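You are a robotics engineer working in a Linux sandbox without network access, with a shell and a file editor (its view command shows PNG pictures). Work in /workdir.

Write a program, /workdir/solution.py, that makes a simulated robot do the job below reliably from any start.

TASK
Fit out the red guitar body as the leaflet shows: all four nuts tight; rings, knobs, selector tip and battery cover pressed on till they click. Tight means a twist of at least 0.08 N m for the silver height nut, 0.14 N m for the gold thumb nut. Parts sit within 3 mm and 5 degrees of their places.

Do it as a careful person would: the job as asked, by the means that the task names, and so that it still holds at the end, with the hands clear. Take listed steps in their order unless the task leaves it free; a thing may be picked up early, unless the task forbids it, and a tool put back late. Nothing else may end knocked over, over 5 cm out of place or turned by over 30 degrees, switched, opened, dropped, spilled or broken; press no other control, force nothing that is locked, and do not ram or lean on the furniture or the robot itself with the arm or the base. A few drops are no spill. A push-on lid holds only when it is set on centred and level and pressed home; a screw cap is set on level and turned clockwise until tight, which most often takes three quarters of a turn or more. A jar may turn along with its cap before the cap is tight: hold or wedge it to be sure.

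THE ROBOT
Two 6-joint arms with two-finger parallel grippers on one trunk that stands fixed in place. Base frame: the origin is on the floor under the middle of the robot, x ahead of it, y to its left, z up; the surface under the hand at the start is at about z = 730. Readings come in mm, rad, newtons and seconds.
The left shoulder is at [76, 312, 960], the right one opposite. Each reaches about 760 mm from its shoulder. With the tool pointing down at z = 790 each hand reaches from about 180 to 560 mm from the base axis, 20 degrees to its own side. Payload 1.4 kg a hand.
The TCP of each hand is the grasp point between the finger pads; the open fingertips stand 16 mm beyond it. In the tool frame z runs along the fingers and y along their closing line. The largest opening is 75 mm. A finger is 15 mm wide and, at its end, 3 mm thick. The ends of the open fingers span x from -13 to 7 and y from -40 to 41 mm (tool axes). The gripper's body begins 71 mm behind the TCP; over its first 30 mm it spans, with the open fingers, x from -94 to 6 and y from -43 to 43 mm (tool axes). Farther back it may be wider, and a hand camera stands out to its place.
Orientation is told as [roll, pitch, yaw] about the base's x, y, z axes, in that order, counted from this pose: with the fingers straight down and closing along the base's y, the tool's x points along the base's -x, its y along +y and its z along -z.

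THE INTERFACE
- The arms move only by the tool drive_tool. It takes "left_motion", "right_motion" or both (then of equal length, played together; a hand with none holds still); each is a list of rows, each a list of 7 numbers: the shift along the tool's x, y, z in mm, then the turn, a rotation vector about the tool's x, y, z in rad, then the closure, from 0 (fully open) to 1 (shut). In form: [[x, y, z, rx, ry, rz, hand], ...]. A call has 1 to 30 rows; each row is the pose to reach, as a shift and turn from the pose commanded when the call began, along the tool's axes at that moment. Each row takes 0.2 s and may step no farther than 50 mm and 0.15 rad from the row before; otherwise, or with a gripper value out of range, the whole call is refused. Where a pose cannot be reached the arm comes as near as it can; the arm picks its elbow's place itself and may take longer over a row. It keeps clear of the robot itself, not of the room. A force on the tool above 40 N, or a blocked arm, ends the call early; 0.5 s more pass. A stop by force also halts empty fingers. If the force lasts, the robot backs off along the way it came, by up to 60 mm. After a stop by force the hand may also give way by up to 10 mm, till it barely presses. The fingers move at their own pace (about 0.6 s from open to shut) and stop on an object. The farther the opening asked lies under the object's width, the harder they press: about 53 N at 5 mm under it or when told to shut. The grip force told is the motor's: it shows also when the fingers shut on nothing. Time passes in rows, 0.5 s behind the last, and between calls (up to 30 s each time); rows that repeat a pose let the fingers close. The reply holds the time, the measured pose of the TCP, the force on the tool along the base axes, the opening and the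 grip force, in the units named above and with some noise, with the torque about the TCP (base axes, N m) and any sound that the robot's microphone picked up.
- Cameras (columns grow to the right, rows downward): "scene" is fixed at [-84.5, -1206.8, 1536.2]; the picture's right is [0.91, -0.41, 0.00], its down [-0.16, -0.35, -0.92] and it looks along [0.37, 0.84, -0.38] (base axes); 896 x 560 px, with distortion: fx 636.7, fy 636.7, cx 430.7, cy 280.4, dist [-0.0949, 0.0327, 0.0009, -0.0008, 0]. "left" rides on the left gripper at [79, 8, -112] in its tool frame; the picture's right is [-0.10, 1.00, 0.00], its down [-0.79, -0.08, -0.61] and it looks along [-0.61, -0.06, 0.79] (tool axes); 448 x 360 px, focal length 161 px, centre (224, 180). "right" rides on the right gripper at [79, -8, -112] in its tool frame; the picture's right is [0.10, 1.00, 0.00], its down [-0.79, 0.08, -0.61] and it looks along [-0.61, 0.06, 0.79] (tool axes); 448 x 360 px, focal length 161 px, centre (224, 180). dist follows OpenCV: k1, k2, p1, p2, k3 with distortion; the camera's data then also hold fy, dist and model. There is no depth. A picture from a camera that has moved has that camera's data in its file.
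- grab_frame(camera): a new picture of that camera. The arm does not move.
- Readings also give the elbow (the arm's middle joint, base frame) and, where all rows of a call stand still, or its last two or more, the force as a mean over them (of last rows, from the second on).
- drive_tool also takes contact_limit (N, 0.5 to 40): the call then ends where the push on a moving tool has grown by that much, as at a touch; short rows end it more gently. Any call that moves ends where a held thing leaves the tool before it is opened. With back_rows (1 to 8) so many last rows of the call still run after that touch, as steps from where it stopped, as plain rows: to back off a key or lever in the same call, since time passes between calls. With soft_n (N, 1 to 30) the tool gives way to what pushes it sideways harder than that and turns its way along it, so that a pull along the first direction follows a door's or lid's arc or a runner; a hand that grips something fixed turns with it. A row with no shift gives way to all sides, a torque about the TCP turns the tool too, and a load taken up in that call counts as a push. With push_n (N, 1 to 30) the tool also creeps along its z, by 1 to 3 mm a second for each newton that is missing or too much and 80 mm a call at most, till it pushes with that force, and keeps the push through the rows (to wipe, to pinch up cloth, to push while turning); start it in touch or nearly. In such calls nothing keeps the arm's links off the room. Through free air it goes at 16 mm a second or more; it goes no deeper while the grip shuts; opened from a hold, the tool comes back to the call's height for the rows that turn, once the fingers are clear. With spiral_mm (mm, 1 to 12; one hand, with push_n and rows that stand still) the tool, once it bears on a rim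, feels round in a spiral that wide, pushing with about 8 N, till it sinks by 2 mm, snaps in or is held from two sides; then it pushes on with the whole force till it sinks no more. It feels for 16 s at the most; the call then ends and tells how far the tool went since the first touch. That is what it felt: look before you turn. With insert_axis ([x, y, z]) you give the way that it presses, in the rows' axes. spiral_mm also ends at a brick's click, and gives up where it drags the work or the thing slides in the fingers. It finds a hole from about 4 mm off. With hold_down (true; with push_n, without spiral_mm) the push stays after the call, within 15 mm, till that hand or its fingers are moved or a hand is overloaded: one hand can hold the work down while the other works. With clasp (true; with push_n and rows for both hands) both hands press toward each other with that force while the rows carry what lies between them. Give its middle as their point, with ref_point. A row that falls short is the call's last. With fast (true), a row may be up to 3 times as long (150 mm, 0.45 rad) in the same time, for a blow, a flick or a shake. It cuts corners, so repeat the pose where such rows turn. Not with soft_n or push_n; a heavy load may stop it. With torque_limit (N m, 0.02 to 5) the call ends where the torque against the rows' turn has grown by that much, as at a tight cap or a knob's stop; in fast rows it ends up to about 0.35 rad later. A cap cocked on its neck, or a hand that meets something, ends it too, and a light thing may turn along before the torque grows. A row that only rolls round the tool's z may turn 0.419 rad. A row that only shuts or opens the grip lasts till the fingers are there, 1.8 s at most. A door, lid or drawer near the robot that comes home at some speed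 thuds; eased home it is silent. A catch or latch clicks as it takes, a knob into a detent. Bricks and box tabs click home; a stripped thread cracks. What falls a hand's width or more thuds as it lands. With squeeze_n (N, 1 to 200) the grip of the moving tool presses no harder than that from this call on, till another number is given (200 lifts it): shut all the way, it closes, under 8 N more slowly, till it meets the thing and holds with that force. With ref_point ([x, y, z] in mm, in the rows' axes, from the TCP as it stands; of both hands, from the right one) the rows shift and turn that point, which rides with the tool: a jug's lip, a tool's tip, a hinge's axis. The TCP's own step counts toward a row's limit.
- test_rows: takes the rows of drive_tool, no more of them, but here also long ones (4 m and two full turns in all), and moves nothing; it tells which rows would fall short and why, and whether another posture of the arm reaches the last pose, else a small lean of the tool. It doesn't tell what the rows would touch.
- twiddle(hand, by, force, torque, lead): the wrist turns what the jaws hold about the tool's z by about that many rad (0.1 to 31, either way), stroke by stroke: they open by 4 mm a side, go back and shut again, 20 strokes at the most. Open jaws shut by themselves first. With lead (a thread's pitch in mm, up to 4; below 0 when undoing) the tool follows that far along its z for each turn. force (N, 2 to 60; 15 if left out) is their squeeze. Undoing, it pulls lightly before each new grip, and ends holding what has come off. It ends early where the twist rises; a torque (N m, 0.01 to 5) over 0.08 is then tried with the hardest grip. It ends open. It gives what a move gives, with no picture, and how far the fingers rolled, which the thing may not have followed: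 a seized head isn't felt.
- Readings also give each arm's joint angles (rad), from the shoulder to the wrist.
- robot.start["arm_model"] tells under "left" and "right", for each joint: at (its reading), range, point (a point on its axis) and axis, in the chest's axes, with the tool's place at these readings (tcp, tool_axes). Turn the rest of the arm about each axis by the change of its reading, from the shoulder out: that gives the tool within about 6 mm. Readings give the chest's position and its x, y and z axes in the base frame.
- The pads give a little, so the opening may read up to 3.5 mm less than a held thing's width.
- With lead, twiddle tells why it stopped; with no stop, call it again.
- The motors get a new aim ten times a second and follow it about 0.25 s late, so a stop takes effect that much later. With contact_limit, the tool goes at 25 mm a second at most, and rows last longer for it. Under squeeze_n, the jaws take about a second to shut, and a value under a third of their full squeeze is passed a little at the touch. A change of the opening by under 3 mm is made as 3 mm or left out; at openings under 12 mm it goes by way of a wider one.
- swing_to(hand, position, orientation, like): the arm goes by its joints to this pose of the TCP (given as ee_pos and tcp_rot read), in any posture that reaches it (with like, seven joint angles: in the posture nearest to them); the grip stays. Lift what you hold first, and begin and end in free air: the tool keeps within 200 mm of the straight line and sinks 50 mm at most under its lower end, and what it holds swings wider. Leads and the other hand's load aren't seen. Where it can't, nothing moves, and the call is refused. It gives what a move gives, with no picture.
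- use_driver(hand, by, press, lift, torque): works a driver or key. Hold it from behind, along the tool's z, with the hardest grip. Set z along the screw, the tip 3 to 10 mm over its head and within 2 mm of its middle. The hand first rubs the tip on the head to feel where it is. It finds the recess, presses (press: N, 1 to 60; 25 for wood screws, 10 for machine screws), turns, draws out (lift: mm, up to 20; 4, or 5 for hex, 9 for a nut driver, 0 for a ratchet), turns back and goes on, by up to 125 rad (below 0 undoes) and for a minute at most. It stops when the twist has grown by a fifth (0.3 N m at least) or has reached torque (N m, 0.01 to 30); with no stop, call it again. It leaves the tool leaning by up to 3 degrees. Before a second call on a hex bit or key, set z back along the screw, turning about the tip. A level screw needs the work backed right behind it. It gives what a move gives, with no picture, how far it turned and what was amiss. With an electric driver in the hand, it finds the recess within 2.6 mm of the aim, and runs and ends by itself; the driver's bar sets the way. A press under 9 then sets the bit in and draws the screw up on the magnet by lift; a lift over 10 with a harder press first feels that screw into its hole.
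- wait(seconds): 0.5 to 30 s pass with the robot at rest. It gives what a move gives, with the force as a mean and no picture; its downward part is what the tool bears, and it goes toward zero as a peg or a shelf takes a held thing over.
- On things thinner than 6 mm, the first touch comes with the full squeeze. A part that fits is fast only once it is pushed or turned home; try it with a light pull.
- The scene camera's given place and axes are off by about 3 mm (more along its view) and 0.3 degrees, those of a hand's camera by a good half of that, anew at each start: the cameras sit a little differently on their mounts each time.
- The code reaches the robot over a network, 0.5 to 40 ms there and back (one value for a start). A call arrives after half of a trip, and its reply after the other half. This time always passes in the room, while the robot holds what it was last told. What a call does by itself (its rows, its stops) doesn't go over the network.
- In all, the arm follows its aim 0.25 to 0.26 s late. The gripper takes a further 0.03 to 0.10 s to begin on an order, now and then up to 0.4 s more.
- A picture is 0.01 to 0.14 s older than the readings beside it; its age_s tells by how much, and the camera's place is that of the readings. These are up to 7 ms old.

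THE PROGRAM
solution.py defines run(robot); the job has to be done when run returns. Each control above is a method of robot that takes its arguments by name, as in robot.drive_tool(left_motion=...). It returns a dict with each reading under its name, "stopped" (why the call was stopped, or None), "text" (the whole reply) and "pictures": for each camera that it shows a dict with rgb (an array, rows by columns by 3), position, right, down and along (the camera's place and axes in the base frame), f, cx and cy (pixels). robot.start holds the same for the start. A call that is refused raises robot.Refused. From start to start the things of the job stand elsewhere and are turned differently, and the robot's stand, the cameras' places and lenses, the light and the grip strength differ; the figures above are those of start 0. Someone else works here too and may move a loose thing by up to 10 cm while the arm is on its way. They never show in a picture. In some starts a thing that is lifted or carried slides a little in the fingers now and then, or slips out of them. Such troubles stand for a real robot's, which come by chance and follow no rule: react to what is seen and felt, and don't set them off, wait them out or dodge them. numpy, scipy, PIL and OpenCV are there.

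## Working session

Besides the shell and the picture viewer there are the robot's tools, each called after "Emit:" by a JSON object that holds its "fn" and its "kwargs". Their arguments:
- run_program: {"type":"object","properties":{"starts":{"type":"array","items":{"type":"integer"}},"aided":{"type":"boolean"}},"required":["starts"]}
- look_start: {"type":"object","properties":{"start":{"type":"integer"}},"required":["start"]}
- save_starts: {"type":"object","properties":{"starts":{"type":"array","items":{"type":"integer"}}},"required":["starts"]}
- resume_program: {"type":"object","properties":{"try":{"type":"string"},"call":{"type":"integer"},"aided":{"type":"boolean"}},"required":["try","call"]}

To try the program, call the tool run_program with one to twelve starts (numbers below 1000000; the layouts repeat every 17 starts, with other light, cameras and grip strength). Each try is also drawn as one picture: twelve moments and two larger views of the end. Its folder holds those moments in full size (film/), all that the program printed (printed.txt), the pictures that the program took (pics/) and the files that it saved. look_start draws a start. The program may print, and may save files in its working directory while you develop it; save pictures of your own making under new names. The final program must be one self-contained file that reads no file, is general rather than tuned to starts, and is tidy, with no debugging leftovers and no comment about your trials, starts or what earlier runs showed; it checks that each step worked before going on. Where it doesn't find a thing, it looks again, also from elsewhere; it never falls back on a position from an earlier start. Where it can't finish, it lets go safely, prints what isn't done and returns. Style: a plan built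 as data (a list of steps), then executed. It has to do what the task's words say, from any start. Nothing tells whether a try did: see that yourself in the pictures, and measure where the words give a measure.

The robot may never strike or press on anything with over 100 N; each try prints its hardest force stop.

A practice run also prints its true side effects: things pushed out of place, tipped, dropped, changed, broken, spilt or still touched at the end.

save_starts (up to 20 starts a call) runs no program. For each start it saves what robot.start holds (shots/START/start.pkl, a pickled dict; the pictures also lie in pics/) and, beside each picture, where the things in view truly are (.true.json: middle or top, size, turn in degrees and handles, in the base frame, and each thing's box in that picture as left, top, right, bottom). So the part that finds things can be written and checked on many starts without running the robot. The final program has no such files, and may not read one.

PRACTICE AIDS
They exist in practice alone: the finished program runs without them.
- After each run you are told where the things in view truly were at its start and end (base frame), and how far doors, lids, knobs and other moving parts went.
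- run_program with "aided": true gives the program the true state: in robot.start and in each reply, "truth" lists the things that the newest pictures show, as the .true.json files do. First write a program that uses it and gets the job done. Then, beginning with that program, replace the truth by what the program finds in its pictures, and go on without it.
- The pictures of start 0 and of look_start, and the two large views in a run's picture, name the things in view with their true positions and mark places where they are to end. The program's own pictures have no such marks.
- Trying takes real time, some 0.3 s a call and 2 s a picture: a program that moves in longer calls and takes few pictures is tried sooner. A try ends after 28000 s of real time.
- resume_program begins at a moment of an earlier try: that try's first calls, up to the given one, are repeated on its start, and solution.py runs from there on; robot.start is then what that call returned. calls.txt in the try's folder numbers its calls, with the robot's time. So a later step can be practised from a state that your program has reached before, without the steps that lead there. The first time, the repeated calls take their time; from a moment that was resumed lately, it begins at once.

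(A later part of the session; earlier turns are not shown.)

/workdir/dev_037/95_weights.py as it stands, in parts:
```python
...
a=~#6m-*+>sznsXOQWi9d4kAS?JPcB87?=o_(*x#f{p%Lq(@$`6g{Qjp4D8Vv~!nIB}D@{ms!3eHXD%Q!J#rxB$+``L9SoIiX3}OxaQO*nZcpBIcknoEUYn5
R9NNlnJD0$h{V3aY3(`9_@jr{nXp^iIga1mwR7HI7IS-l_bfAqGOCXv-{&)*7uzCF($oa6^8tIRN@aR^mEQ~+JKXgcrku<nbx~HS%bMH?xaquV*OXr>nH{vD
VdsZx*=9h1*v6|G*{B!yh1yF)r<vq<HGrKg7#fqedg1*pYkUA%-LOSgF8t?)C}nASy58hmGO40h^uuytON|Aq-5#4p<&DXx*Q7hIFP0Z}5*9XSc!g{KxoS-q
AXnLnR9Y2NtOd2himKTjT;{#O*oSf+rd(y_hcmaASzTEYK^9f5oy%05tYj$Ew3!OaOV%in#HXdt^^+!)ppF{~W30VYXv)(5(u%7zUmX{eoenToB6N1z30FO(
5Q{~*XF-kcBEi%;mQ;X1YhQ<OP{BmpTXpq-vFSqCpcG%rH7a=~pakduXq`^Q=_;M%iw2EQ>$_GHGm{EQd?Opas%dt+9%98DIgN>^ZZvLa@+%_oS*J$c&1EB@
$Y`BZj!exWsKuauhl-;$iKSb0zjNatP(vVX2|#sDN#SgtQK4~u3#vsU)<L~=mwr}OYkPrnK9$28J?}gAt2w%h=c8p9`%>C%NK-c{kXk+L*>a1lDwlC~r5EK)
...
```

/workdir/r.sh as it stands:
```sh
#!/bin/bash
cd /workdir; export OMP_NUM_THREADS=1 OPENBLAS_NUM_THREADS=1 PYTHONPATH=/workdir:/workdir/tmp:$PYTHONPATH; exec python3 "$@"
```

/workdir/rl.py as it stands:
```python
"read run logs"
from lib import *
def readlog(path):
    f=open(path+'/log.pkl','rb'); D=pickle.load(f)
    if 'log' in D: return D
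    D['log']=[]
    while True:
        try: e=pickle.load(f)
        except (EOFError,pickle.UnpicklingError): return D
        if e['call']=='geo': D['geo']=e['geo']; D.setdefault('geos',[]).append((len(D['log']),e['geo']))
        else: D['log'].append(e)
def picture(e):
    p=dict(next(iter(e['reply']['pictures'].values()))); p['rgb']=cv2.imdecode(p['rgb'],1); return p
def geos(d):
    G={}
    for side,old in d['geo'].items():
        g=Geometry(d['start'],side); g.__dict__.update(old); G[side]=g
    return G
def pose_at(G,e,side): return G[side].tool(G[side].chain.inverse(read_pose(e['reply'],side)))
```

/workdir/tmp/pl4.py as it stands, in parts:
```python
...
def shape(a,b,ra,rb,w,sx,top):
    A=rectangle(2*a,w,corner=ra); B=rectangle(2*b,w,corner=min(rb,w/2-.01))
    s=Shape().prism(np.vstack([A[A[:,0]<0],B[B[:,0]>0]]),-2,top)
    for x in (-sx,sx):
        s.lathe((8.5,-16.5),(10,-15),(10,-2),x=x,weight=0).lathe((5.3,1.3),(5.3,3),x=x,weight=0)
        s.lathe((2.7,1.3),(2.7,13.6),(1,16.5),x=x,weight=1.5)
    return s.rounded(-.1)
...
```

```bash
cd /workdir && cat dev/60_see.py; grep -n "def tip_shape" -A12 dev/20_shapes.py; cat tmp/pv.py; cat tmp/e6.py; cat tmp/ex2.py
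```

```text
# ---------------------------------------------------------------- recognising and locating the parts

NET_WIDTHS = (20, 32, 40, 40)
NET_DOWN, NET_UP = (1, 2, 2, 1), (0, 1, 1)  # the residual layers at each level


def recognise(rgb):
    """Label a picture at half its size with a small U-shaped convolutional net.

    The channels are the chance of each kind of part, that of any part, and how far up
    its own axis (0 to 1) the part's visible surface is.
    """
    stream = io.BytesIO(zlib.decompress(base64.b85decode("".join(NET_WEIGHTS.split()))))

    def layer(x, n, size=1):
        scale, bias = np.frombuffer(stream.read(4 * n), "<f2").reshape(2, n).astype(np.float32)
        weights = np.frombuffer(stream.read(size * size * x.shape[2] * n), np.int8).reshape(size, size, -1, n) * scale
        padded = np.pad(x, [(size // 2,) * 2] * 2 + [(0, 0)])
        return bias + sum(padded[i:i + len(x), j:j + x.shape[1]] @ weights[i, j] for i, j in np.ndindex(size, size))

    def residual(x, times):
        for _ in range(times):
            x = x + np.maximum(layer(x, x.shape[2], 3), 0)
        return x

    x = np.sqrt(np.pad(rgb, [(0, -n % 16) for n in rgb.shape[:2]] + [(0, 0)], "edge") / np.float32(255)) * 4 - 2.4
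    levels = []
    for n, times in zip(NET_WIDTHS, NET_DOWN):
        x = np.concatenate([x[i::2, j::2] for i, j in np.ndindex(2, 2)], 2)
        x = residual(np.maximum(layer(x, n, 1 if levels else 3), 0), times)
        levels.append(x)
    for skip, times in zip(levels[-2::-1], NET_UP):
        x = residual(skip + layer(x, skip.shape[2]).repeat(2, 0).repeat(2, 1), times)
    x = layer(x, len(KINDS) + 2)[:rgb.shape[0] // 2, :rgb.shape[1] // 2]
    odds = np.exp(x[..., :-1] - x[..., :-1].max(2, keepdims=True))
    chance = odds[..., 1:] / odds.sum(2, keepdims=True)
    return np.dstack([chance, chance.sum(2), x[..., -1]])


class Chart:
    """How strongly each kind of part has been seen on each spot of the bench; near and new pictures count most."""

    CELL = 4.0

    def __init__(self, ground, body):
        axes = [np.arange(a, a + n * ground.CELL, self.CELL) for a, n in zip(ground.CORNER, ground.SIZE)]
        self.xy = np.stack(np.meshgrid(*axes), -1)
        self.height = ground.height(self.xy)
        on_table = ((self.xy > TABLE.min(0)) & (self.xy < TABLE.max(0))).all(2)
        self.bench = on_table & (self.height < 1) & (self.xy @ body[0, :2] + body[0, 3] > TRUNK_CORNER[0] + 50)
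        self.seen = np.zeros((*self.height.shape, len(KINDS)), np.float32)
        self.weight = np.zeros(self.height.shape, np.float32)

    def add(self, view, screens):
        points = np.dstack([self.xy, self.height + 7])
        distance = np.linalg.norm(points - view.eye, axis=2)
        ok = self.bench & (distance < np.minimum(480, 2.8 * (view.eye[2] - self.height)))
        ok[ok] = view.shows(points[ok], 4, screens)
        weight = (200 / distance[ok]) ** 4
        self.weight[ok] = np.minimum(self.weight[ok], 0.6) + weight
        i, j = np.clip(view.project(points[ok])[0] / 2, 0, view.size / 2 - 1).astype(int).T
        self.seen[ok] += (weight / self.weight[ok])[:, None] * (view.labels[j, i, :len(KINDS)] - self.seen[ok])

    def forget(self, kind, place, radius):
        near = np.linalg.norm(self.xy - place[:2], axis=2) < radius
        self.seen[near, KINDS.index(kind)], self.weight[near] = 0, np.minimum(self.weight[near], 0.1)

    def expect(self, part):
        """Enter a part that has just been set down."""
        near = np.linalg.norm(self.xy - part.place[:2], axis=2) < np.sqrt(part.kind.area / np.pi)
        self.seen[near], self.weight[near] = np.eye(len(KINDS))[KINDS.index(part.kind)], 0.6

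    def spots(self, kind, taken, n):
        """The n likeliest places of this kind, away from those that are taken."""
        sigma = 0.5 * kind.radius + 3
        mass = cv2.GaussianBlur(self.seen[..., KINDS.index(kind)], (0, 0), sigma / self.CELL)
        mass *= 2 * np.pi * (sigma ** 2 + 0.25 * kind.radius ** 2) / kind.area
        found = []
        for i in range(len(taken) + n):
            peak = np.unravel_index(mass.argmax(), mass.shape)
            spot = taken[i][:2] if i < len(taken) else self.xy[peak]
            if i >= len(taken) and mass[peak] > 0.1:
                found.append(np.r_[spot, self.height[peak]])
            mass[np.linalg.norm(self.xy - spot, axis=2) < kind.radius + 14] = 0
        return found


class Likeness:
    """How well a part at given poses matches some pictures: their labels (up to 1) and their edges (as much again)."""

    def __init__(self, kind, views, place):
        self.kind, self.looks = kind, []
        z = kind.skin[:, 2]
        self.level = (z - kind.bottom) / (kind.top - kind.bottom) if kind.gold is None else z > kind.gold
        for view in views:
            labels = view.labels
            own, other = labels[..., KINDS.index(kind)], labels[..., -2] - labels[..., KINDS.index(kind)]
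            uv = np.stack(np.meshgrid(*[np.arange(0.5, n, 2) for n in view.size]), -1)
            middle, depth = view.project(place)
            near = np.linalg.norm(uv - middle, axis=2) < (1.5 * kind.radius + 30) * view.f / depth
            rays, clear = view.rays(uv[near]), np.zeros(own.shape, np.float32)
            beyond = view.eye + rays * ((place[2] + 1 - view.eye[2]) / np.minimum(rays[:, 2], -0.05))[:, None]
            clear[near] = view.shows(beyond, 0, FIXTURES[:1], kind.shape)
            gain = 2 * own + other - 1
            if kind.gold is None:
                cue = own * (not kind.two_sided), labels[..., -1]
            else:
                cue = (own + other) * clear, view.gold
            labels = np.dstack([np.where(clear > 0, gain, 0.6 * np.maximum(gain, 0)), *cue, clear])
            self.looks.append((view, labels, np.linalg.norm(view.eye - place) ** -2))

    def __call__(self, R, p, blur=None):
        total = sum(weight * (self.filling(view, labels, R, p) + (self.edges(view, labels, R, p, blur) if blur else 0))
                    for view, labels, weight in self.looks)
        return total / sum(weight for _, _, weight in self.looks)

    def of(self, pose):
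        return self(pose[None, :3, :3], pose[None, :3, 3], 0.5)[0]

    def filling(self, view, labels, R, p):
        kind = self.kind
        points = kind.skin @ R.transpose(0, 2, 1) + p[:, None]
        area = np.maximum((unit(view.eye - p)[:, None] @ R)[:, 0] @ kind.facing.T, 0) / kind.area
        uv = view.project(points)[0]
        gain, trust, level, _ = sample(labels, uv / 2 - 0.25).transpose(2, 0, 1)
        area *= in_sight(view, points, uv)
        return (area * (gain - 1.2 * trust * np.abs(level - self.level))).sum(1)

    def edges(self, view, labels, R, p, blur):
        eye = ((view.eye - p)[:, None] @ R)[:, 0]
        e = self.kind.shape.edges
        seen = self.kind.edge_sights[(unit(eye) @ SIGHTS.T).argmax(1)]
        sight = unit(eye[:, None] - e[:, :3])
        f1, f2 = (sight * e[:, 6:9]).sum(-1), (sight * e[:, 9:12]).sum(-1)
        seen = seen & np.where(e[:, 12] > 0, f1 * f2 < 0, np.maximum(f1, f2) > 0.12)
        i, j = np.nonzero(seen)
        points = (R[i] @ e[j, :3, None])[..., 0] + p[i]
        uv = view.project(points)[0]
        along = view.project(points + 0.1 * (R[i] @ e[j, 3:6, None])[..., 0])[0] - uv
        weight = e[j, 13] * np.linalg.norm(along, axis=1) * in_sight(view, points, uv)
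        weight *= sample_list(labels, uv / 2 - 0.25)[:, 3]
        xx, xy, yy = sample_list(view.slopes(blur), uv).T
        dx, dy = unit(along).T
        across = xx * dy * dy - 2 * xy * dx * dy + yy * dx * dx
        lengthwise = xx * dx * dx + 2 * xy * dx * dy + yy * dy * dy
        found = np.sqrt(np.maximum(across - 0.5 * lengthwise, 0))
        usual = self.kind.edge_length * view.f / np.linalg.norm(view.eye - p, axis=1) * 0.1
        return 2 * np.bincount(i, weight * (found - 0.3), len(R)) / usual


def gilding(kind, view, pose):
    """The share of a part's visible surface that has the colour of gold."""
    points = apply(pose, kind.skin)
    area = np.maximum(kind.facing @ (unit(view.eye - pose[:3, 3]) @ pose[:3, :3]), 0) * view.shows(points)
    return area @ sample_list(view.gold, view.project(points)[0] / 2 - 0.25)[:, 0] / (area.sum() + 1e-3)


def sample_list(image, uv):
    if not len(uv):
        return np.zeros((0, image.shape[2]))
    padded = np.pad(uv, [(0, -len(uv) % 256), (0, 0)])
    return sample(image, padded.reshape(-1, 256, 2)).reshape(len(padded), -1)[:len(uv)]


def in_sight(view, points, uv):
    """Which of these points lie in the picture and not behind the board's edge."""
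    share = np.clip((BOARD_Z - BODY_Z - points[..., 2:]) / (view.eye[2] - points[..., 2:]), 0, 1)
    crossing = points[..., :2] + share * (view.eye[:2] - points[..., :2])
    behind = (share[..., 0] > 0.005) & ((crossing > BOARD.min(0)) & (crossing < BOARD.max(0))).all(-1)
    return ((uv > 0) & (uv < view.size)).all(-1) & ~behind


def evolve(value, R, p, shifts, turns, blurs, size=60):
    """A random search for the best pose: from these poses, along these shifts and turns, in ever smaller steps."""
    for i, blur in enumerate(blurs):
        best, scale = np.argsort(-value(R, p, blur))[np.arange(size) % 5], 0.72 ** i * (np.arange(size) >= 5)[:, None]
        shift, turn = (scale * RANDOM.normal(size=(size, len(ways))) @ np.array(ways) for ways in (shifts, turns))
        R, p = Rotation.from_rotvec(turn).as_matrix() @ R[best], p[best] + shift
    values = value(R, p, blurs[-1])
    return frame(p[values.argmax()], R[values.argmax()])


def locate(kind, views, ground, spot, leaning=True):
    """The pose of a part near a spot that the pictures show best: flat, or leaning on something."""
    likeness = Likeness(kind, views, spot)
    feet = np.vstack([kind.corners, kind.skin[::3]])

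    def gaps(R, p):
        points = feet @ R.transpose(0, 2, 1) + p[:, None]
        return points[..., 2] - ground.floor(points[..., :2])

    def standing(R, p, blur):
        p[:, 2] -= gaps(R, p).min(1)
        return likeness(R, p, blur)

    def free(R, p, blur):
        gap = gaps(R, p)
        return likeness(R, p, blur) - 0.04 * np.maximum(gap.min(1), 0) + 0.4 * np.minimum(gap + 0.5, 0).mean(1)

    def rated(pose, unlikely=0.0):
        R, p = pose[None, :3, :3], pose[None, :3, 3]
        gap = gaps(R, p)[0]
        borne = apply(pose, feet[gap < max(gap.min(), 0) + 1.5])[:, :2].astype(np.float32)
        tipping = -cv2.pointPolygonTest(cv2.convexHull(borne), pose[:2, 3].tolist(), True)
        return free(R, p, 0.5)[0] - np.clip(0.03 * (tipping - 1), 0, 0.25) - unlikely, pose

    def leant(pose, slants):
        """The best pose near one that is turned by these shares of the likely slant about its own axes."""
        turns = pose[:3, :3].T / np.maximum(kind.levers, 17)[:, None]
        R = Rotation.from_rotvec(17 * slants @ turns).as_matrix() @ pose[:3, :3]
        p = pose[:3, 3] + RANDOM.normal(size=(len(R), 3)) * 3
        pose = evolve(free, R, p, 2 * np.eye(3), 4 * turns, (None, None, 1.2, 1.2, 1.2))
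        pose = fit(views, kind.shape, pose, spread([2, 2, 1.2], 0.15), (3, 2, 2)).pose
        slant = min(angle(pose[:3, :3] @ up, Z) for up in kind.lies)
        return [rated(pose, 0.06)] if slant * kind.radius > 2.5 else []

    def best(n):
        return [pose for _, pose in sorted(found, key=lambda entry: -entry[0])[:n]]

    found = []
    for up in (up for up in kind.lies if up[2] >= 0 or not kind.plain):
        for quarter in range(1 if kind.round and abs(up[2]) == 1 else 2 if kind.turns == 2 else 4):
            R = np.array([rot(yaw * Z) @ turn_onto(up, Z) for yaw in (quarter + np.arange(200) / 200) * np.pi / 2])
            p = spot + RANDOM.normal(size=(len(R), 3)) * (5 + 0.1 * kind.radius)
            blurs = (None, None, None, 1.2, 1.2, 0.5, 0.5, 0.5)
            found.append(rated(evolve(standing, R, p, 3 * np.eye(3), [0.25 * Z], blurs)))
    for pose in best(2 * leaning):
        for axis, side in itertools.product(np.eye(3)[np.argsort(np.abs(pose[2, :3]))[:2]], (-1, 1)):
            shares = RANDOM.uniform(0.15, 1, (300, 1))
            found += leant(pose, shares * (side * axis + RANDOM.normal(size=(300, 3)) * 0.35))
    for pose in best(3 * leaning):
        found += leant(pose, RANDOM.normal(size=(300, 3)) * 0.25)
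    pose = best(1)[0]
    if kind.turns > 1:
        return pose
    return max((pose, pose @ frame(R=rot(np.pi * Z))),
               key=lambda T: fit(views, kind.shape, T, spread(1, 0.015), (3, 2)).found)
65:def tip_shape():
66-    dome = [(5.9 * np.cos(t), 5 + 4.6 * np.sin(t)) for t in (0, 0.45, 0.9, 1.35)]
67-    return Shape(1.5).lathe((6, -9.5), *dome).mark(circle(2.1, n=10), -9.5, -1)
68-
69-
70-def cover_shape():
71-    shape = Shape().prism(rectangle(66, 58, corner=2.7), -4, -0.9)
72-    return shape.prism(rectangle(33, 11.2), -0.9, 9, weight=0.4).prism(rectangle(56, 48), -9, -4, weight=0).rounded(0.3)
73-
74-
75-def finger_shape(side):
76-    """One finger about the TCP, with its inner face at y = 0, and the outline that the camera sees."""
77-    def section(front, back, outer, outer_back):
"pv.py RUN 'step-regex' x y z radius [n] : crops of the pictures of a step round a spot -> tmp/a.png"
from rl import *
import re
def views(run,pat,upto=None):
    d=readlog('/workdir/runs/'+run); G=geos(d); snaps=d['geos']; pose={}; width={}; on=False; out=[]
    for at,e in enumerate(d['log']):
        if e.get('tag')=='say' and not e['text'].startswith(' '): on=bool(re.match(pat,e['text']))
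        for side in G:
            if 'reply' in e and side+'_width' in e['reply']: width[side]=e['reply'][side+'_width']; pose[side]=read_pose(e['reply'],side)
        if on and e['call']=='grab_frame':
            side=e['args']['camera']; g=G[side]; g.__dict__.update(next((s for s in snaps if s[0]>at),snaps[-1])[1][side])
            q=g.chain.inverse(pose[side]); T=g.tool(q)
            v=View(picture(e),T@g.mount,[(sh,T@l) for sh,l in hand_pieces(width[side])]); v.tool=T; v.n=e['n']; v.e=e; v.g=g; v.q=q; v.side=side; out.append(v)
    return out
if __name__=='__main__':
    p=np.array(sys.argv[3:6],float); r=float(sys.argv[6]); n=int(sys.argv[7]) if len(sys.argv)>7 else 12; ims=[]
    for v in views(sys.argv[1],sys.argv[2]):
        if np.linalg.norm(v.eye-p)<260 and v.shows(p[None],5)[0] and len(ims)<n:
            im=cv2.resize(v.rgb[...,::-1],None,fx=4,fy=4,interpolation=cv2.INTER_CUBIC); c=cut(im,v,p,r*v.f/v.project(p)[1],4,240); cv2.putText(c,str(v.n),(2,12),0,.45,(0,255,255),1); ims.append(c)
    montage(ims,6,'tmp/a.png')
"e6.py SET : locate anew"
from ex2 import *
R=[]; t0=time.time()
for c in cases(sys.argv[1],[k.replace('_',' ') for k in sys.argv[2:]]):
    kind=c['K']; pose=locate(kind,c['vs'],Ground(c['others']),c['spot']); b=err(c,pose)
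    like=np.array([Likeness(kind,[v],pose[:3,3]).of(pose) for v in c['vs']]); edges=np.array([fit([v], kind.shape, pose, spread(0.5, 0.01), (2,)).score for v in c['vs']])
    R.append((bad(c,b),min(b[0],6),len(c['vs'])>1))
    if bad(c,b): print(c['run'][9:],[v.n for v in c['vs']],c['kind'],'T',b[3],'err %.1f T%.0f'%(b[0],b[2]),like.round(2),edges.round(2))
R=np.array(R); print(len(R),'bad',R[:,0].sum(),'multi bad',R[R[:,2]>0,0].sum(),'mean',R[:,1].mean(),'s/case',(time.time()-t0)/len(R))
"ex2.py RUN : gather the examine cases of a run -> data/ex2_RUN.pkl ; cases() yields them"
from rl import *
import collections,os
NAMES = {'black guitar pickup': 'black pickup', 'silver guitar pickup': 'silver pickup', 'silver guitar bridge': 'bridge', 'gold tailpiece': 'tailpiece', 'silver control plate': 'control plate', 'pickup selector': 'selector', 'blue preamp battery': 'battery', 'cream pickup ring': 'ring', 'silver height nut': 'height nut', 'gold thumb nut': 'thumb nut', 'black control knob': 'knob', 'orange selector tip': 'selector tip', 'black battery cover': 'battery cover'}
KN={k.name:k for k in KINDS}
def gather(run):
    out=[];P={}
    for path in sorted(glob.glob(f'/workdir/runs/{run}_start*')):
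        d=readlog(path); name=path.split('/')[-1]; b=d['geo']['left']['body']
        B=frame([1.35,.9,0])@inv(frame([467+50*round((b[0,3]-467)/50),42+50*round((b[1,3]-42)/50),778],rot(-np.pi/2*Z)))
        pics={};width={}
        for e in d['log']:
            for s in ('left','right'):
                if 'reply' in e and s+'_width' in e['reply']: width[s]=e['reply'][s+'_width']
            if e['call']=='grab_frame': pics[e['n']]=(e,width[e['args']['camera']])
            if e.get('tag')=='examine':
                ts=[(apply(B,t['centre']),t) for t in pics[e['views'][-1][0]][0]['reply'].get('truth') or [] if NAMES.get(t['name'])==e['kind']]
                p,t=min(ts,key=lambda a:np.linalg.norm(a[0]-e['spot'])) if ts else (None,None)
                for n,_,_ in e['views']: P[name,n]=(next(iter(pics[n][0]['reply']['pictures'].values())),pics[n][1])
                out.append(dict(run=name,kind=e['kind'],spot=e['spot'],pose=e['pose'],shown=e['shown'],views=e['views'],parts=e['parts'],true=p,t=t))
    pickle.dump((out,P),open(f'/workdir/data/ex2_{run}.pkl','wb')); print(run,len(out))
def cases(run,kinds=None):
    out,P=pickle.load(open(f'/workdir/data/ex2_{run}.pkl','rb')); cache={}
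    for c in out:
        if kinds and c['kind'] not in kinds: continue
        vs=[]
        for n,pose,tool in c['views']:
            key=(c['run'],n)
            if key not in cache:
                if len(cache)>12: cache.pop(next(iter(cache)))
                p=dict(P[key][0]); p['rgb']=cv2.imdecode(p['rgb'],1)
                v=View(p,pose,[(s,tool@l) for s,l in hand_pieces(P[key][1])]); v.tool=tool; v.n=n; cache[key]=v
            vs.append(cache[key])
        c=dict(c); c['vs']=vs; c['K']=KN[c['kind']]; c['others']=[Part(KN[n],p,fitted=True) for n,p in c['parts']]
        yield c
def err(c,pose):
    T=np.degrees(angle(pose[:3,2],Z)); t=c['t'].get('tilt') or 0
    return np.linalg.norm(pose[:3,3]-c['true']),min(abs(T-t),abs(180-T-t) if 'nut' in c['kind'] or c['K'] is BATTERY else 999),T,t
def bad(c,e): return e[0]>3.3 or e[1]*c['K'].radius/57>3
if __name__=='__main__':
    for run in sys.argv[1:]:
        gather(run); n=collections.Counter(); nb=collections.Counter()
        for c in cases(run):
            if c['true'] is None: print(c['run'],c['kind'],'no truth',c['shown']); continue
            e=err(c,c['pose']); n[c['kind']]+=1
            if bad(c,e) or not c['shown']: nb[c['kind']]+=1; print(c['run'][4:],[v.n for v in c['vs']],c['kind'],c['true'].round(0),'T',e[3],'err %.1f T%.0f'%(e[0],e[2]),'' if c['shown'] else 'not shown')
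        print({k:(n[k],nb[k]) for k in n})
```

```bash
cd /workdir && ls; ls runs 2>/dev/null | tail -3; cat tmp/sec.sh; tmp/sec.sh 037_start234 "^.*selector tip" "^zzz" 170 | head -70
```

```text
b.sh
bak
build.py
data
dev
dev_028
dev_030
dev_031
dev_031pre
dev_032
dev_034
dev_036
dev_037
dev_ctx6
exp
final.py
label.py
label2.py
label3.py
label4.py
label5.py
label6.py
label7.py
lib.py
net.py
off.py
pack.py
pics
r.sh
rl.py
runs
shots
solution.py
start0
tmp
tools.py
truthlist.py
vl.py
037_start230
037_start234
037_start235
#!/bin/bash
# sec.sh RUN from to [width]
awk "/^$2/{f=1} /^$3/{if(f&&n)exit} f{n++;print}" /workdir/runs/$1/say.txt | sed 's/stopped in //; s/(\(left\|right\) hand): the //; s/ by the amount//; s/; the commanded pose is now the measured one//; s/  */ /g; s/\[ /[/g' | cut -c1-${4:-150}
selector tip t 2620 call 1196 real 1641 cpu 138
 seen [0.24] [0.74] [102. 174.6 -42. ] T90 err [1.6 1.7 0. ] trueT 90
 plan 37.5 take 14.2 onward 3.0 stops 63
 seen [0.68] [0.79] [101.1 171.2 -42. ] T90 err [0.7 -1.7 0. ] trueT 90
 plan 23.7 take 12.1 onward 3.0 stops 63
 seen [0.68, 0.13] [0.79, 0.52] [101. 171.3 -42. ] T90 err [0.7 -1.6 0. ] trueT 90
 right tilt 38 final False opening 30 miss [1. -0.7 1.2]
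 width 10.8 of 12.0
 load 0.86 found 17/11 value -0.04 gain 0.05 moved 0.9 err [0.8 -1.5 -0.3] trueT 91
 put at [288. -78. -36.] tilt 36 slant -15 lift 0.0 miss [0.2 0.6 1.5]
 seen [0.55] [0.82] [292. -77.7 -26.5] T0 err [-1.4 0.4 0.5] trueT 180
 plan 4.8 take 1.1 onward 3.0 stops 0
 seen [0.49, 0.62] [0.81, 0.78] [291.6 -78.1 -26.5] T0 err [-1.8 -0. 0.5] trueT 180
 right tilt 0 final True opening 30 miss [0.2 0.1 1. ]
 width 11.1 of 12.0
 load 0.84 found 17/17 value 0.30 gain 0.00 moved 1.3 err [-1.3 -1.6 0.4] trueT 180
 fitting at tilt 0 lift 0.0
 load 0.72 found 15/11 value 0.38 gain 0.08 moved 0.6 err [-1.7 -1. -1.4] trueT 179
 base 0.72 [64.6 -76.9 5.6]
 load 0.76 found 16/7 value 0.41 gain 0.03 moved 0.4 err [-1.1 -1. -1.4] trueT 179
 base 0.72 [64.7 -76.7 5.6]
 dab 0 aim [0. 0.] top 11.5 landed [0.3 0.5 10.3] now [0.3 0.6 10.1]
 load 0.71 found 15/10 value 0.38 gain 0.09 moved 0.2 err [-1.2 -1.2 -0.6] trueT 179
 base 0.68 [64.7 -76.7 5.6]
 dab 1 aim [-0.2 -0.8] top 11.5 landed [-0.1 -1.1 10.5] now [-0.1 -0.8 10.5]
 load 0.77 found 16/7 value 0.38 gain 0.05 moved 0.0 err [-1.4 -0.7 -1. ] trueT 179
 base 0.71 [64.8 -76.8 5.6]
 dab 2 aim [-0.5 0.2] top 11.5 landed [-0.4 0.7 10.4] now [-0.8 0.9 10.4]
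 load 0.75 found 15/10 value 0.40 gain 0.05 moved 0.2 err [-1.4 -1.2 -0.8] trueT 179
 base 0.70 [64.7 -76.7 5.6]
 dab 3 aim [-1. -0.8] top 11.5 landed [-0.6 -1.1 10.5] now [-0.7 -0.9 10.3]
 load 0.80 found 16/9 value 0.39 gain 0.08 moved 0.0 err [-1.7 -0.9 -0.9] trueT 179
 base 0.68 [64.8 -76.8 5.6]
 dab 4 aim [1. 1.] top 11.5 landed [2.7 0. 6.1] now [2.7 -0.9 -0.3]
 press 14 z 31.0 F [0.8, 1.2, 9.7] w 11.1 strain [0.1 7.1 4. -1. -6.4 -0.4]
 press 20 z 31.4 F [1.3, 0.7, 16.7] w 11.1 strain [0.2 10.1 5.6 -1.4 -9. -0.5]
 press 26 z 30.2 F [1.1, 0.4, 22.0] w 11.1 strain [0.3 13.1 7.3 -1.9 -11.6 -0.7]
 eased z 30.3 F [-1.9, -2.0, 1.1] w 11.1
 load 0.76 found 15/14 value 0.38 gain 0.11 moved 0.4 err [-1.1 -0.6 -1.1] trueT 178
 base 0.71 [63.5 -78.5 5.3]
 dab 5 aim [1. 1.5] top 11.5 landed [2.1 1.3 6.9] now [3. 0.4 0.7]
 press 14 z 30.7 F [4.1, 2.1, 12.4] w 11.1 strain [0.1 7.1 4. -1.1 -6.2 -0.4]
 press 20 z 30.9 F [-1.2, -1.4, 15.8] w 11.1 strain [0.2 10.1 5.6 -1.5 -8.8 -0.6]
 press 26 z 31.3 F [0.0, -0.5, 21.9] w 11.1 strain [0.3 13.1 7.3 -2.1 -11.3 -0.7]
 eased z 30.5 F [0.6, -0.3, 1.6] w 11.1
 load 0.76 found 16/14 value 0.42 gain 0.09 moved 0.1 err [-1.6 -1.3 -1. ] trueT 177
 base 0.72 [63.5 -78.7 5.5]
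 dab 6 aim [0.5 1.8] top 11.5 landed [1.1 0.6 10.1] now [1. 0.5 9.8]
 load 0.72 found 15/11 value 0.39 gain 0.07 moved 0.4 err [-0.7 -0.7 -1.2] trueT 178
 base 0.70 [63.6 -78.1 5.7]
 dab 7 aim [-1.2 0. ] top 11.5 landed [-1.3 -0.7 10.1] now [-0.7 -0.1 10.2]
 load 0.78 found 16/11 value 0.41 gain 0.11 moved 0.2 err [-1.5 -1.2 -1.3] trueT 179
 base 0.71 [63.5 -78.4 5.5]
 dab 8 aim [0.2 2. ] top 11.5 landed [2.7 1.2 8.5] now [3.6 0.1 1.8]
 press 14 z 30.6 F [1.0, 1.1, 9.9] w 11.1 strain [0.1 7.1 4. -1. -6.6 -0.4]
 press 20 z 30.7 F [1.8, 1.0, 16.3] w 11.1 strain [0.2 10.1 5.6 -1.5 -9.1 -0.5]
 press 26 z 30.8 F [0.2, -0.7, 21.2] w 11.1 strain [0.3 13.1 7.3 -2.1 -11.8 -0.7]
 eased z 30.3 F [-2.3, -2.1, 0.2] w 11.1
 load 0.69 found 15/17 value 0.40 gain 0.13 moved 0.5 err [-1. -0.5 -1.3] trueT 178
 base 0.73 [63.6 -78.4 5.3]
 dab 9 aim [0.2 2. ] top 11.5 landed [1.5 1.5 8.3] now [1.6 0.1 1.2]
 press 14 z 30.5 F [0.8, -0.9, 9.7] w 11.1 strain [0.1 7.1 4. -1.1 -6.2 -0.4]
 press 20 z 30.7 F [1.0, 0.7, 16.7] w 11.1 strain [0.2 10.1 5.6 -1.8 -8.6 -0.6]
 press 26 z 30.7 F [1.5, 0.3, 21.8] w 11.1 strain [0.3 13.2 7.3 -2.4 -11.2 -0.8]
 eased z 30.2 F [-2.0, -1.3, 0.8] w 11.1
 load 0.79 found 16/15 value 0.41 gain 0.05 moved 0.2 err [-1. -1. -0.9] trueT 177
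 base 0.71 [63.7 -78.3 5.5]
 dab 10 aim [1. -1.] top 11.5 landed [2.3 -2.1 8.8] now [2.7 -1.9 8.8]
 load 0.77 found 17/12 value 0.41 gain 0.06 moved 0.3 err [-1.6 -0.8 -1.3] trueT 179
 base 0.70 [63.5 -78.4 5.4]
```

```bash
cd /workdir && ./r.sh tmp/pv.py 037_start234 "selector tip" 101 171 -42 22 6 && cp tmp/a.png tmp/a1.png && ./r.sh tmp/pv.py 037_start234 "selector tip" 292 -78 -26 22 6 && cp tmp/a.png tmp/a2.png && ./r.sh tmp/pv.py 037_start229 "selector tip" 327 2 -30 22 6 && cp tmp/a.png tmp/a3.png && python3 -c "
import cv2,numpy as np
ims=[cv2.imread(f'tmp/a{i}.png') for i in (1,2,3)]
w=max(i.shape[1] for i in ims)
cv2.imwrite('tmp/a.png',np.vstack([np.pad(i,[(0,0),(0,w-i.shape[1]),(0,0)]) for i in ims]))"; tmp/sec.sh 037_start229 "selector tip" "knob" 150 | grep -v "press\|base\|load\|dab\|eased" | head -60
```

```text
selector tip t 4279 call 2054 real 2539 cpu 413
 seen [0.91] [0.72] [327.2 2.3 -30. ] T90 err [-0.1 0.4 0. ] trueT 90
 plan 19.2 take 1.4 onward 3.6 stops 63
 seen [0.86, 0.64] [0.69, 0.66] [328.2 1.5 -30. ] T90 err [0.8 -0.4 0. ] trueT 90
 plan 14.7 take 1.4 onward 3.6 stops 63
 seen [0.83, 0.65, 0.54] [0.69, 0.66, 0.6] [328.1 1.4 -30. ] T90 err [0.8 -0.5 0. ] trueT 90
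 right tilt 23 final False opening 30 miss [0.3 -0.2 1.2]
 width 11.4 of 12.0
 put at [264. -144. -36.] tilt 57 slant 10 lift 0.0 miss [0.4 -0.3 0.1]
 seen [0.44] [0.85] [263.9 -148. -26.5] T0 err [-1.5 0.1 0.5] trueT 180
 plan 5.4 take 1.1 onward 3.6 stops 0
 seen [0.18, 0.66] [0.73, 0.85] [266.1 -147.9 -26.5] T0 err [0.8 0.2 0.5] trueT 180
 right tilt 0 final True opening 30 miss [-0.1 -0.2 -0.4]
 width 11.0 of 12.0
 fitting at tilt 0 lift 0.0
 TROUBLE the selector tip did not go in | 
 put at [42. -150. -36.] tilt 1 slant 0 lift 0.0 miss [-0.5 -0.2 1.5]
 seen [0.63] [0.77] [40.9 -149.3 -26.5] T0 err [-3.5 -0.2 0.5] trueT 180
 plan 6.2 take 1.2 onward 4.1 stops 0
 seen [0.36, 0.4] [0.69, 0.77] [41.8 -150.8 -26.5] T0 err [-2.5 -1.7 0.5] trueT 180
 right tilt 7 final True opening 30 miss [-1.5 -0.5 0.3]
 width 11.0 of 12.0
 fitting at tilt 8 lift 0.0
 TROUBLE the selector tip did not go in | 
 put at [42. -150. -36.] tilt 7 slant 0 lift 0.0 miss [0.1 -0.6 1.8]
 seen [0.67] [0.78] [41. -149.3 -26.5] T0 err [-2.3 0.8 0.5] trueT 180
 plan 6.8 take 1.2 onward 5.1 stops 0
 seen [0.62, 0.67] [0.77, 0.84] [41.3 -148.9 -26.5] T0 err [-2. 1.2 0.5] trueT 180
 right tilt 15 final True opening 30 miss [-1. 0.4 0.1]
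 width 11.2 of 12.0
 fitting at tilt 15 lift 0.0
 TROUBLE the selector tip did not go in | 
 put at [42. -150. -36.] tilt 15 slant 0 lift 0.5 miss [-0.5 -0.3 0.2]
 seen [0.6] [0.77] [41.8 -152.4 -26.5] T0 err [-0.5 -0.3 0.5] trueT 180
 plan 7.8 take 1.2 onward 5.9 stops 0
 seen [0.51, 0.75] [0.76, 0.88] [41.6 -151.6 -26.5] T0 err [-0.8 0.5 0.5] trueT 180
 right tilt 15 final True opening 30 miss [-1.2 1. -0.5]
 width 11.0 of 12.0
 fitting at tilt 15 lift 0.0
 TROUBLE the selector tip did not go in | 
 put at [48. -150. -36.] tilt 15 slant 0 lift 0.4 miss [0.4 -0.2 0.1]
 seen [0.67] [0.75] [47.8 -151.8 -26.5] T0 err [-0.6 0.3 -0.5] trueT 180
 plan 8.2 take 1.2 onward 6.2 stops 63
 seen [0.6, 0.67] [0.73, 0.84] [47.9 -151.1 -26.5] T0 err [-0.5 1. -0.5] trueT 180
 right tilt 15 final True opening 30 miss [-0.9 0.4 -0.3]
 width 11.0 of 12.0
 fitting at tilt 15 lift 0.0
 TROUBLE a pose was out of reach | 
 put at [42. -150. -36.] tilt 19 slant 0 lift 0.0 miss [0.8 -0.5 0.1]
 seen [0.87] [0.71] [37.1 -162.9 -30. ] T90 err [-0.3 -0.8 0. ] trueT 88
 plan 22.3 take 1.2 onward 6.9 stops 63
 seen [0.85, 0.61] [0.71, 0.72] [37.4 -162.7 -30. ] T90 err [0.1 -0.6 0. ] trueT 88
 right tilt 15 final False opening 24 miss [-1.7 2.4 2.7]
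 width 11.2 of 12.0
 put at [264. -144. -36.] tilt 59 slant 15 lift 0.0 miss [-0.6 0.8 -0.6]
 seen [0.41] [0.83] [262.8 -152.1 -26.5] T0 err [1.4 0. 0.5] trueT 0
 plan 8.9 take 1.1 onward 6.8 stops 0
 wider 0.45 0.48 [12.2 -1.7 1.7]
 seen [0.34, 0.65] [0.8, 0.77] [262.8 -151. -26.5] T0 err [1.5 1.1 0.5] trueT 0
 right tilt 8 final True opening 30 miss [-1.8 0.2 0.4]
```

View /workdir/tmp/a.png

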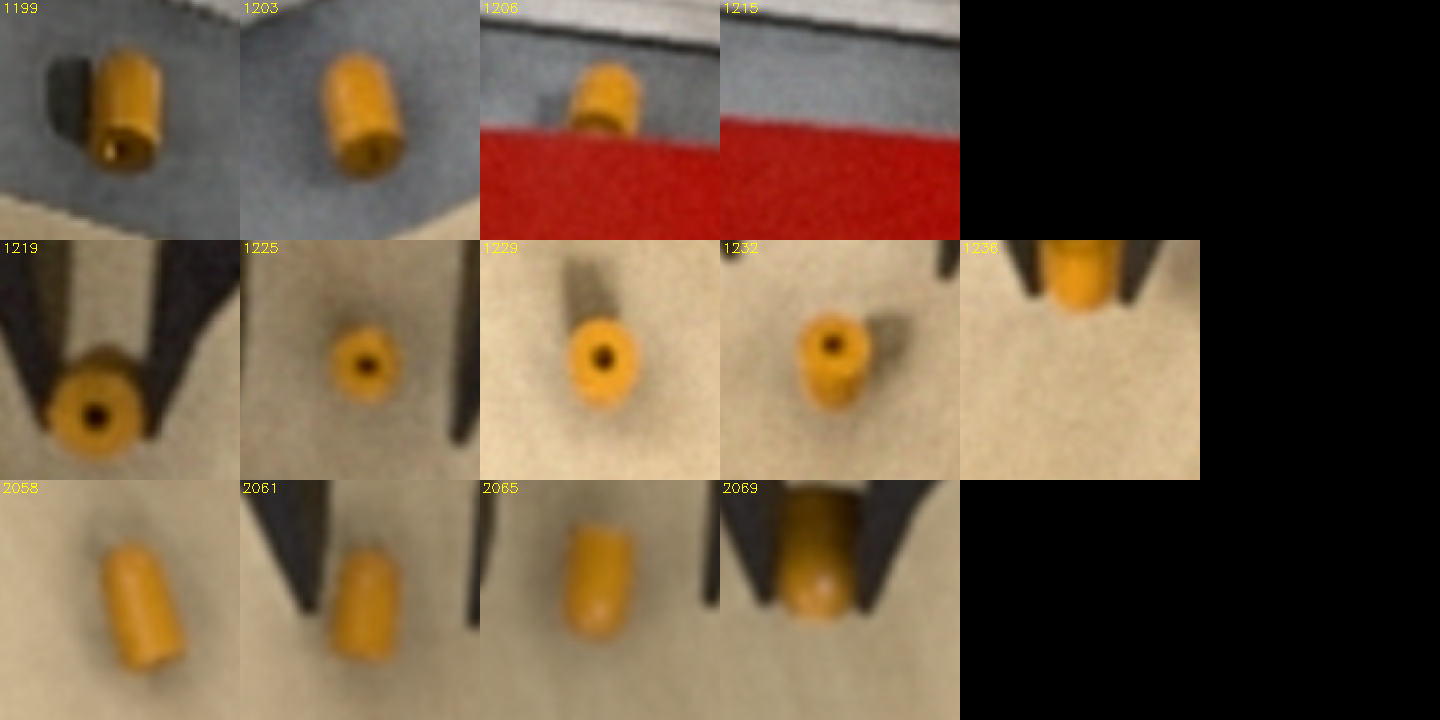

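```bash
cd /workdir && cat lib.py | head -30; cat r.sh; ls data | tr '\n' ' '; nproc; grep -n "class View" -A75 dev/10_geom.py | head -110
```

```text
import build,pickle,inspect,time,glob,sys
exec(compile(build.source(),'<lib>','exec'))
from tools import montage
from scipy.spatial import cKDTree
np.set_printoptions(suppress=True,precision=2,linewidth=200)
def campose(pic): return frame(pic['position'],rot(rotvec(np.c_[pic['right'],pic['down'],pic['along']])))
def defaults(f): return {k:v.default for k,v in inspect.signature(f).parameters.items() if isinstance(v.default,float)}
def aspieces(p): return [(p,np.eye(4))] if isinstance(p,Shape) else p
def refine(make,params,groups,its=4,sd=2.,reach=2,verbose=True,fixed=()):
    "groups: dicts views,pose,cov,prior,screens,arg"
    P=dict(params); keys=[k for k in P if k not in fixed]
    for it in range(its):
        A=np.eye(len(keys))/sd**2; b=np.array([(params[k]-P[k]) for k in keys])/sd**2; sc=[]; cache={}
        for g in groups:
            arg=g.get('arg',())
            if arg not in cache:
                base=aspieces(make(*arg,**P)); pts=lambda pc:np.vstack([apply(T,s.edges[:,:3]) for s,T in pc]); p0=pts(base); D=[]
                for k in keys:
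                    p1=pts(aspieces(make(*arg,**{**P,k:P[k]+.01}))); d=(p1[cKDTree(p1).query(p0)[1]]-p0)/.01; d[np.linalg.norm(d,axis=1)>6]=0; D.append(d)
                cache[arg]=(base,cKDTree(p0),np.stack(D,-1))
            base,tree,D=cache[arg]
            r=fit(g['views'],base,g['pose'],g['cov'],(3,2),g['prior'],g.get('screens',())); g['pose']=r.pose; g['score']=r.score; sc.append(r.score)
            ev=[e for e in (edge_evidence(v,base,r.pose,reach,g.get('screens',())) for v in g['views']) if e is not None]
            if not ev or r.score<g.get('least',.15): continue
            pt,sl,w,off,st=(np.concatenate(x) for x in zip(*ev))
            J=np.einsum('ni,nik->nk',sl[:,:3]@r.pose[:3,:3],D[tree.query(apply(inv(r.pose),pt))[1]])
            m=st*np.exp(-.5*(off/(.5*reach))**2); sh=m/(m.sum(1,keepdims=True)+.1); W=w*sh.sum(1); y=w*(sh*off).sum(1)
            S=np.linalg.inv(g['cov']); App=sl.T@(sl*W[:,None])+S; Apk=sl.T@(J*W[:,None]); bp=sl.T@y+S@twist_to(r.pose,g['prior'])
            K=np.linalg.solve(App,Apk); A+=J.T@(J*W[:,None])-Apk.T@K; b+=J.T@y-K.T@bp
        d=np.linalg.solve(A,b)
#!/bin/bash
cd /workdir; export OMP_NUM_THREADS=1 OPENBLAS_NUM_THREADS=1 PYTHONPATH=/workdir:/workdir/tmp:$PYTHONPATH; exec python3 "$@"
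009_start0.pkl 010_start1.pkl 010_start10.pkl 010_start2.pkl 010_start3.pkl 010_start5.pkl 010_start6.pkl 010_start7.pkl 010_start8.pkl 017_start19.pkl 017_start20.pkl 017_start21.pkl 017_start25.pkl 017_start26.pkl 017_start27.pkl 017_start28.pkl 017_start29.pkl 017_start30.pkl 017_start31.pkl 017_start32.pkl 017_start33.pkl base_cases.pkl ex2_030.pkl ex2_031.pkl ex2_032.pkl ex2_035.pkl ex2_036.pkl ex2_flat.pkl ex2_lean.pkl ex_028_start101.pkl ex_028_start109.pkl ex_028_start111.pkl ex_028_start85.pkl ex_028_start86.pkl ex_028_start87.pkl ex_028_start88.pkl ex_028_start90.pkl ex_028_start91.pkl ex_028_start95.pkl ex_028_start97.pkl ex_028_start99.pkl gf_a.pkl gf_b.pkl net1.pkl net1_30k.pkl net2.pkl net2_75k.pkl net3.pkl net34.pkl net345.pkl net4.pkl net5.pkl net6.pkl net7.pkl net8.pkl odd_030_start126.pkl odd_031_start143.pkl odd_032_start160.pkl odd_035_start194.pkl plate_cases.pkl poses.pkl set_009_start0.pkl set_010_start1.pkl set_010_start10.pkl set_010_start2.pkl set_010_start3.pkl set_010_start5.pkl set_010_start6.pkl set_010_start7.pkl set_010_start8.pkl set_017_start19.pkl set_017_start20.pkl set_017_start21.pkl set_017_start25.pkl set_017_start26.pkl set_017_start27.pkl set_017_start28.pkl set_017_start29.pkl set_017_start30.pkl set_017_start31.pkl set_017_start32.pkl set_017_start33.pkl set_018_start43.pkl set_018_start46.pkl set_018_start48.pkl set_018_start49.pkl set_018_start50.pkl set_021_start51.pkl set_021_start63.pkl set_023_start64.pkl set_023_start71.pkl set_023_start75.pkl set_025_start92.pkl set_025_start94.pkl set_028_start101.pkl set_028_start109.pkl set_028_start111.pkl set_028_start85.pkl set_028_start86.pkl set_028_start87.pkl set_028_start88.pkl set_028_start90.pkl set_028_start91.pkl set_028_start95.pkl set_028_start97.pkl set_028_start99.pkl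 set_030_start119.pkl set_030_start120.pkl set_030_start121.pkl set_030_start122.pkl set_030_start124.pkl set_030_start125.pkl set_030_start126.pkl set_030_start127.pkl set_030_start128.pkl set_030_start129.pkl set_030_start130.pkl set_030_start131.pkl set_031_start137.pkl set_031_start138.pkl set_031_start139.pkl set_031_start140.pkl set_031_start143.pkl set_031_start144.pkl set_031_start145.pkl set_031_start146.pkl set_031_start149.pkl set_031_start150.pkl set_031_start151.pkl set_031_start152.pkl set_032_start153.pkl set_032_start156.pkl set_032_start157.pkl set_032_start158.pkl set_032_start159.pkl set_032_start160.pkl set_032_start161.pkl set_032_start162.pkl set_032_start164.pkl set_032_start165.pkl set_032_start166.pkl set_032_start174.pkl set_035_start193.pkl set_035_start194.pkl set_035_start195.pkl set_035_start198.pkl set_odd030_start126.pkl set_odd031_start143.pkl set_odd032_start160.pkl set_odd035_start194.pkl w3.py w34.py w4.py w5.py w7.py w8.py w_old.py 2
```

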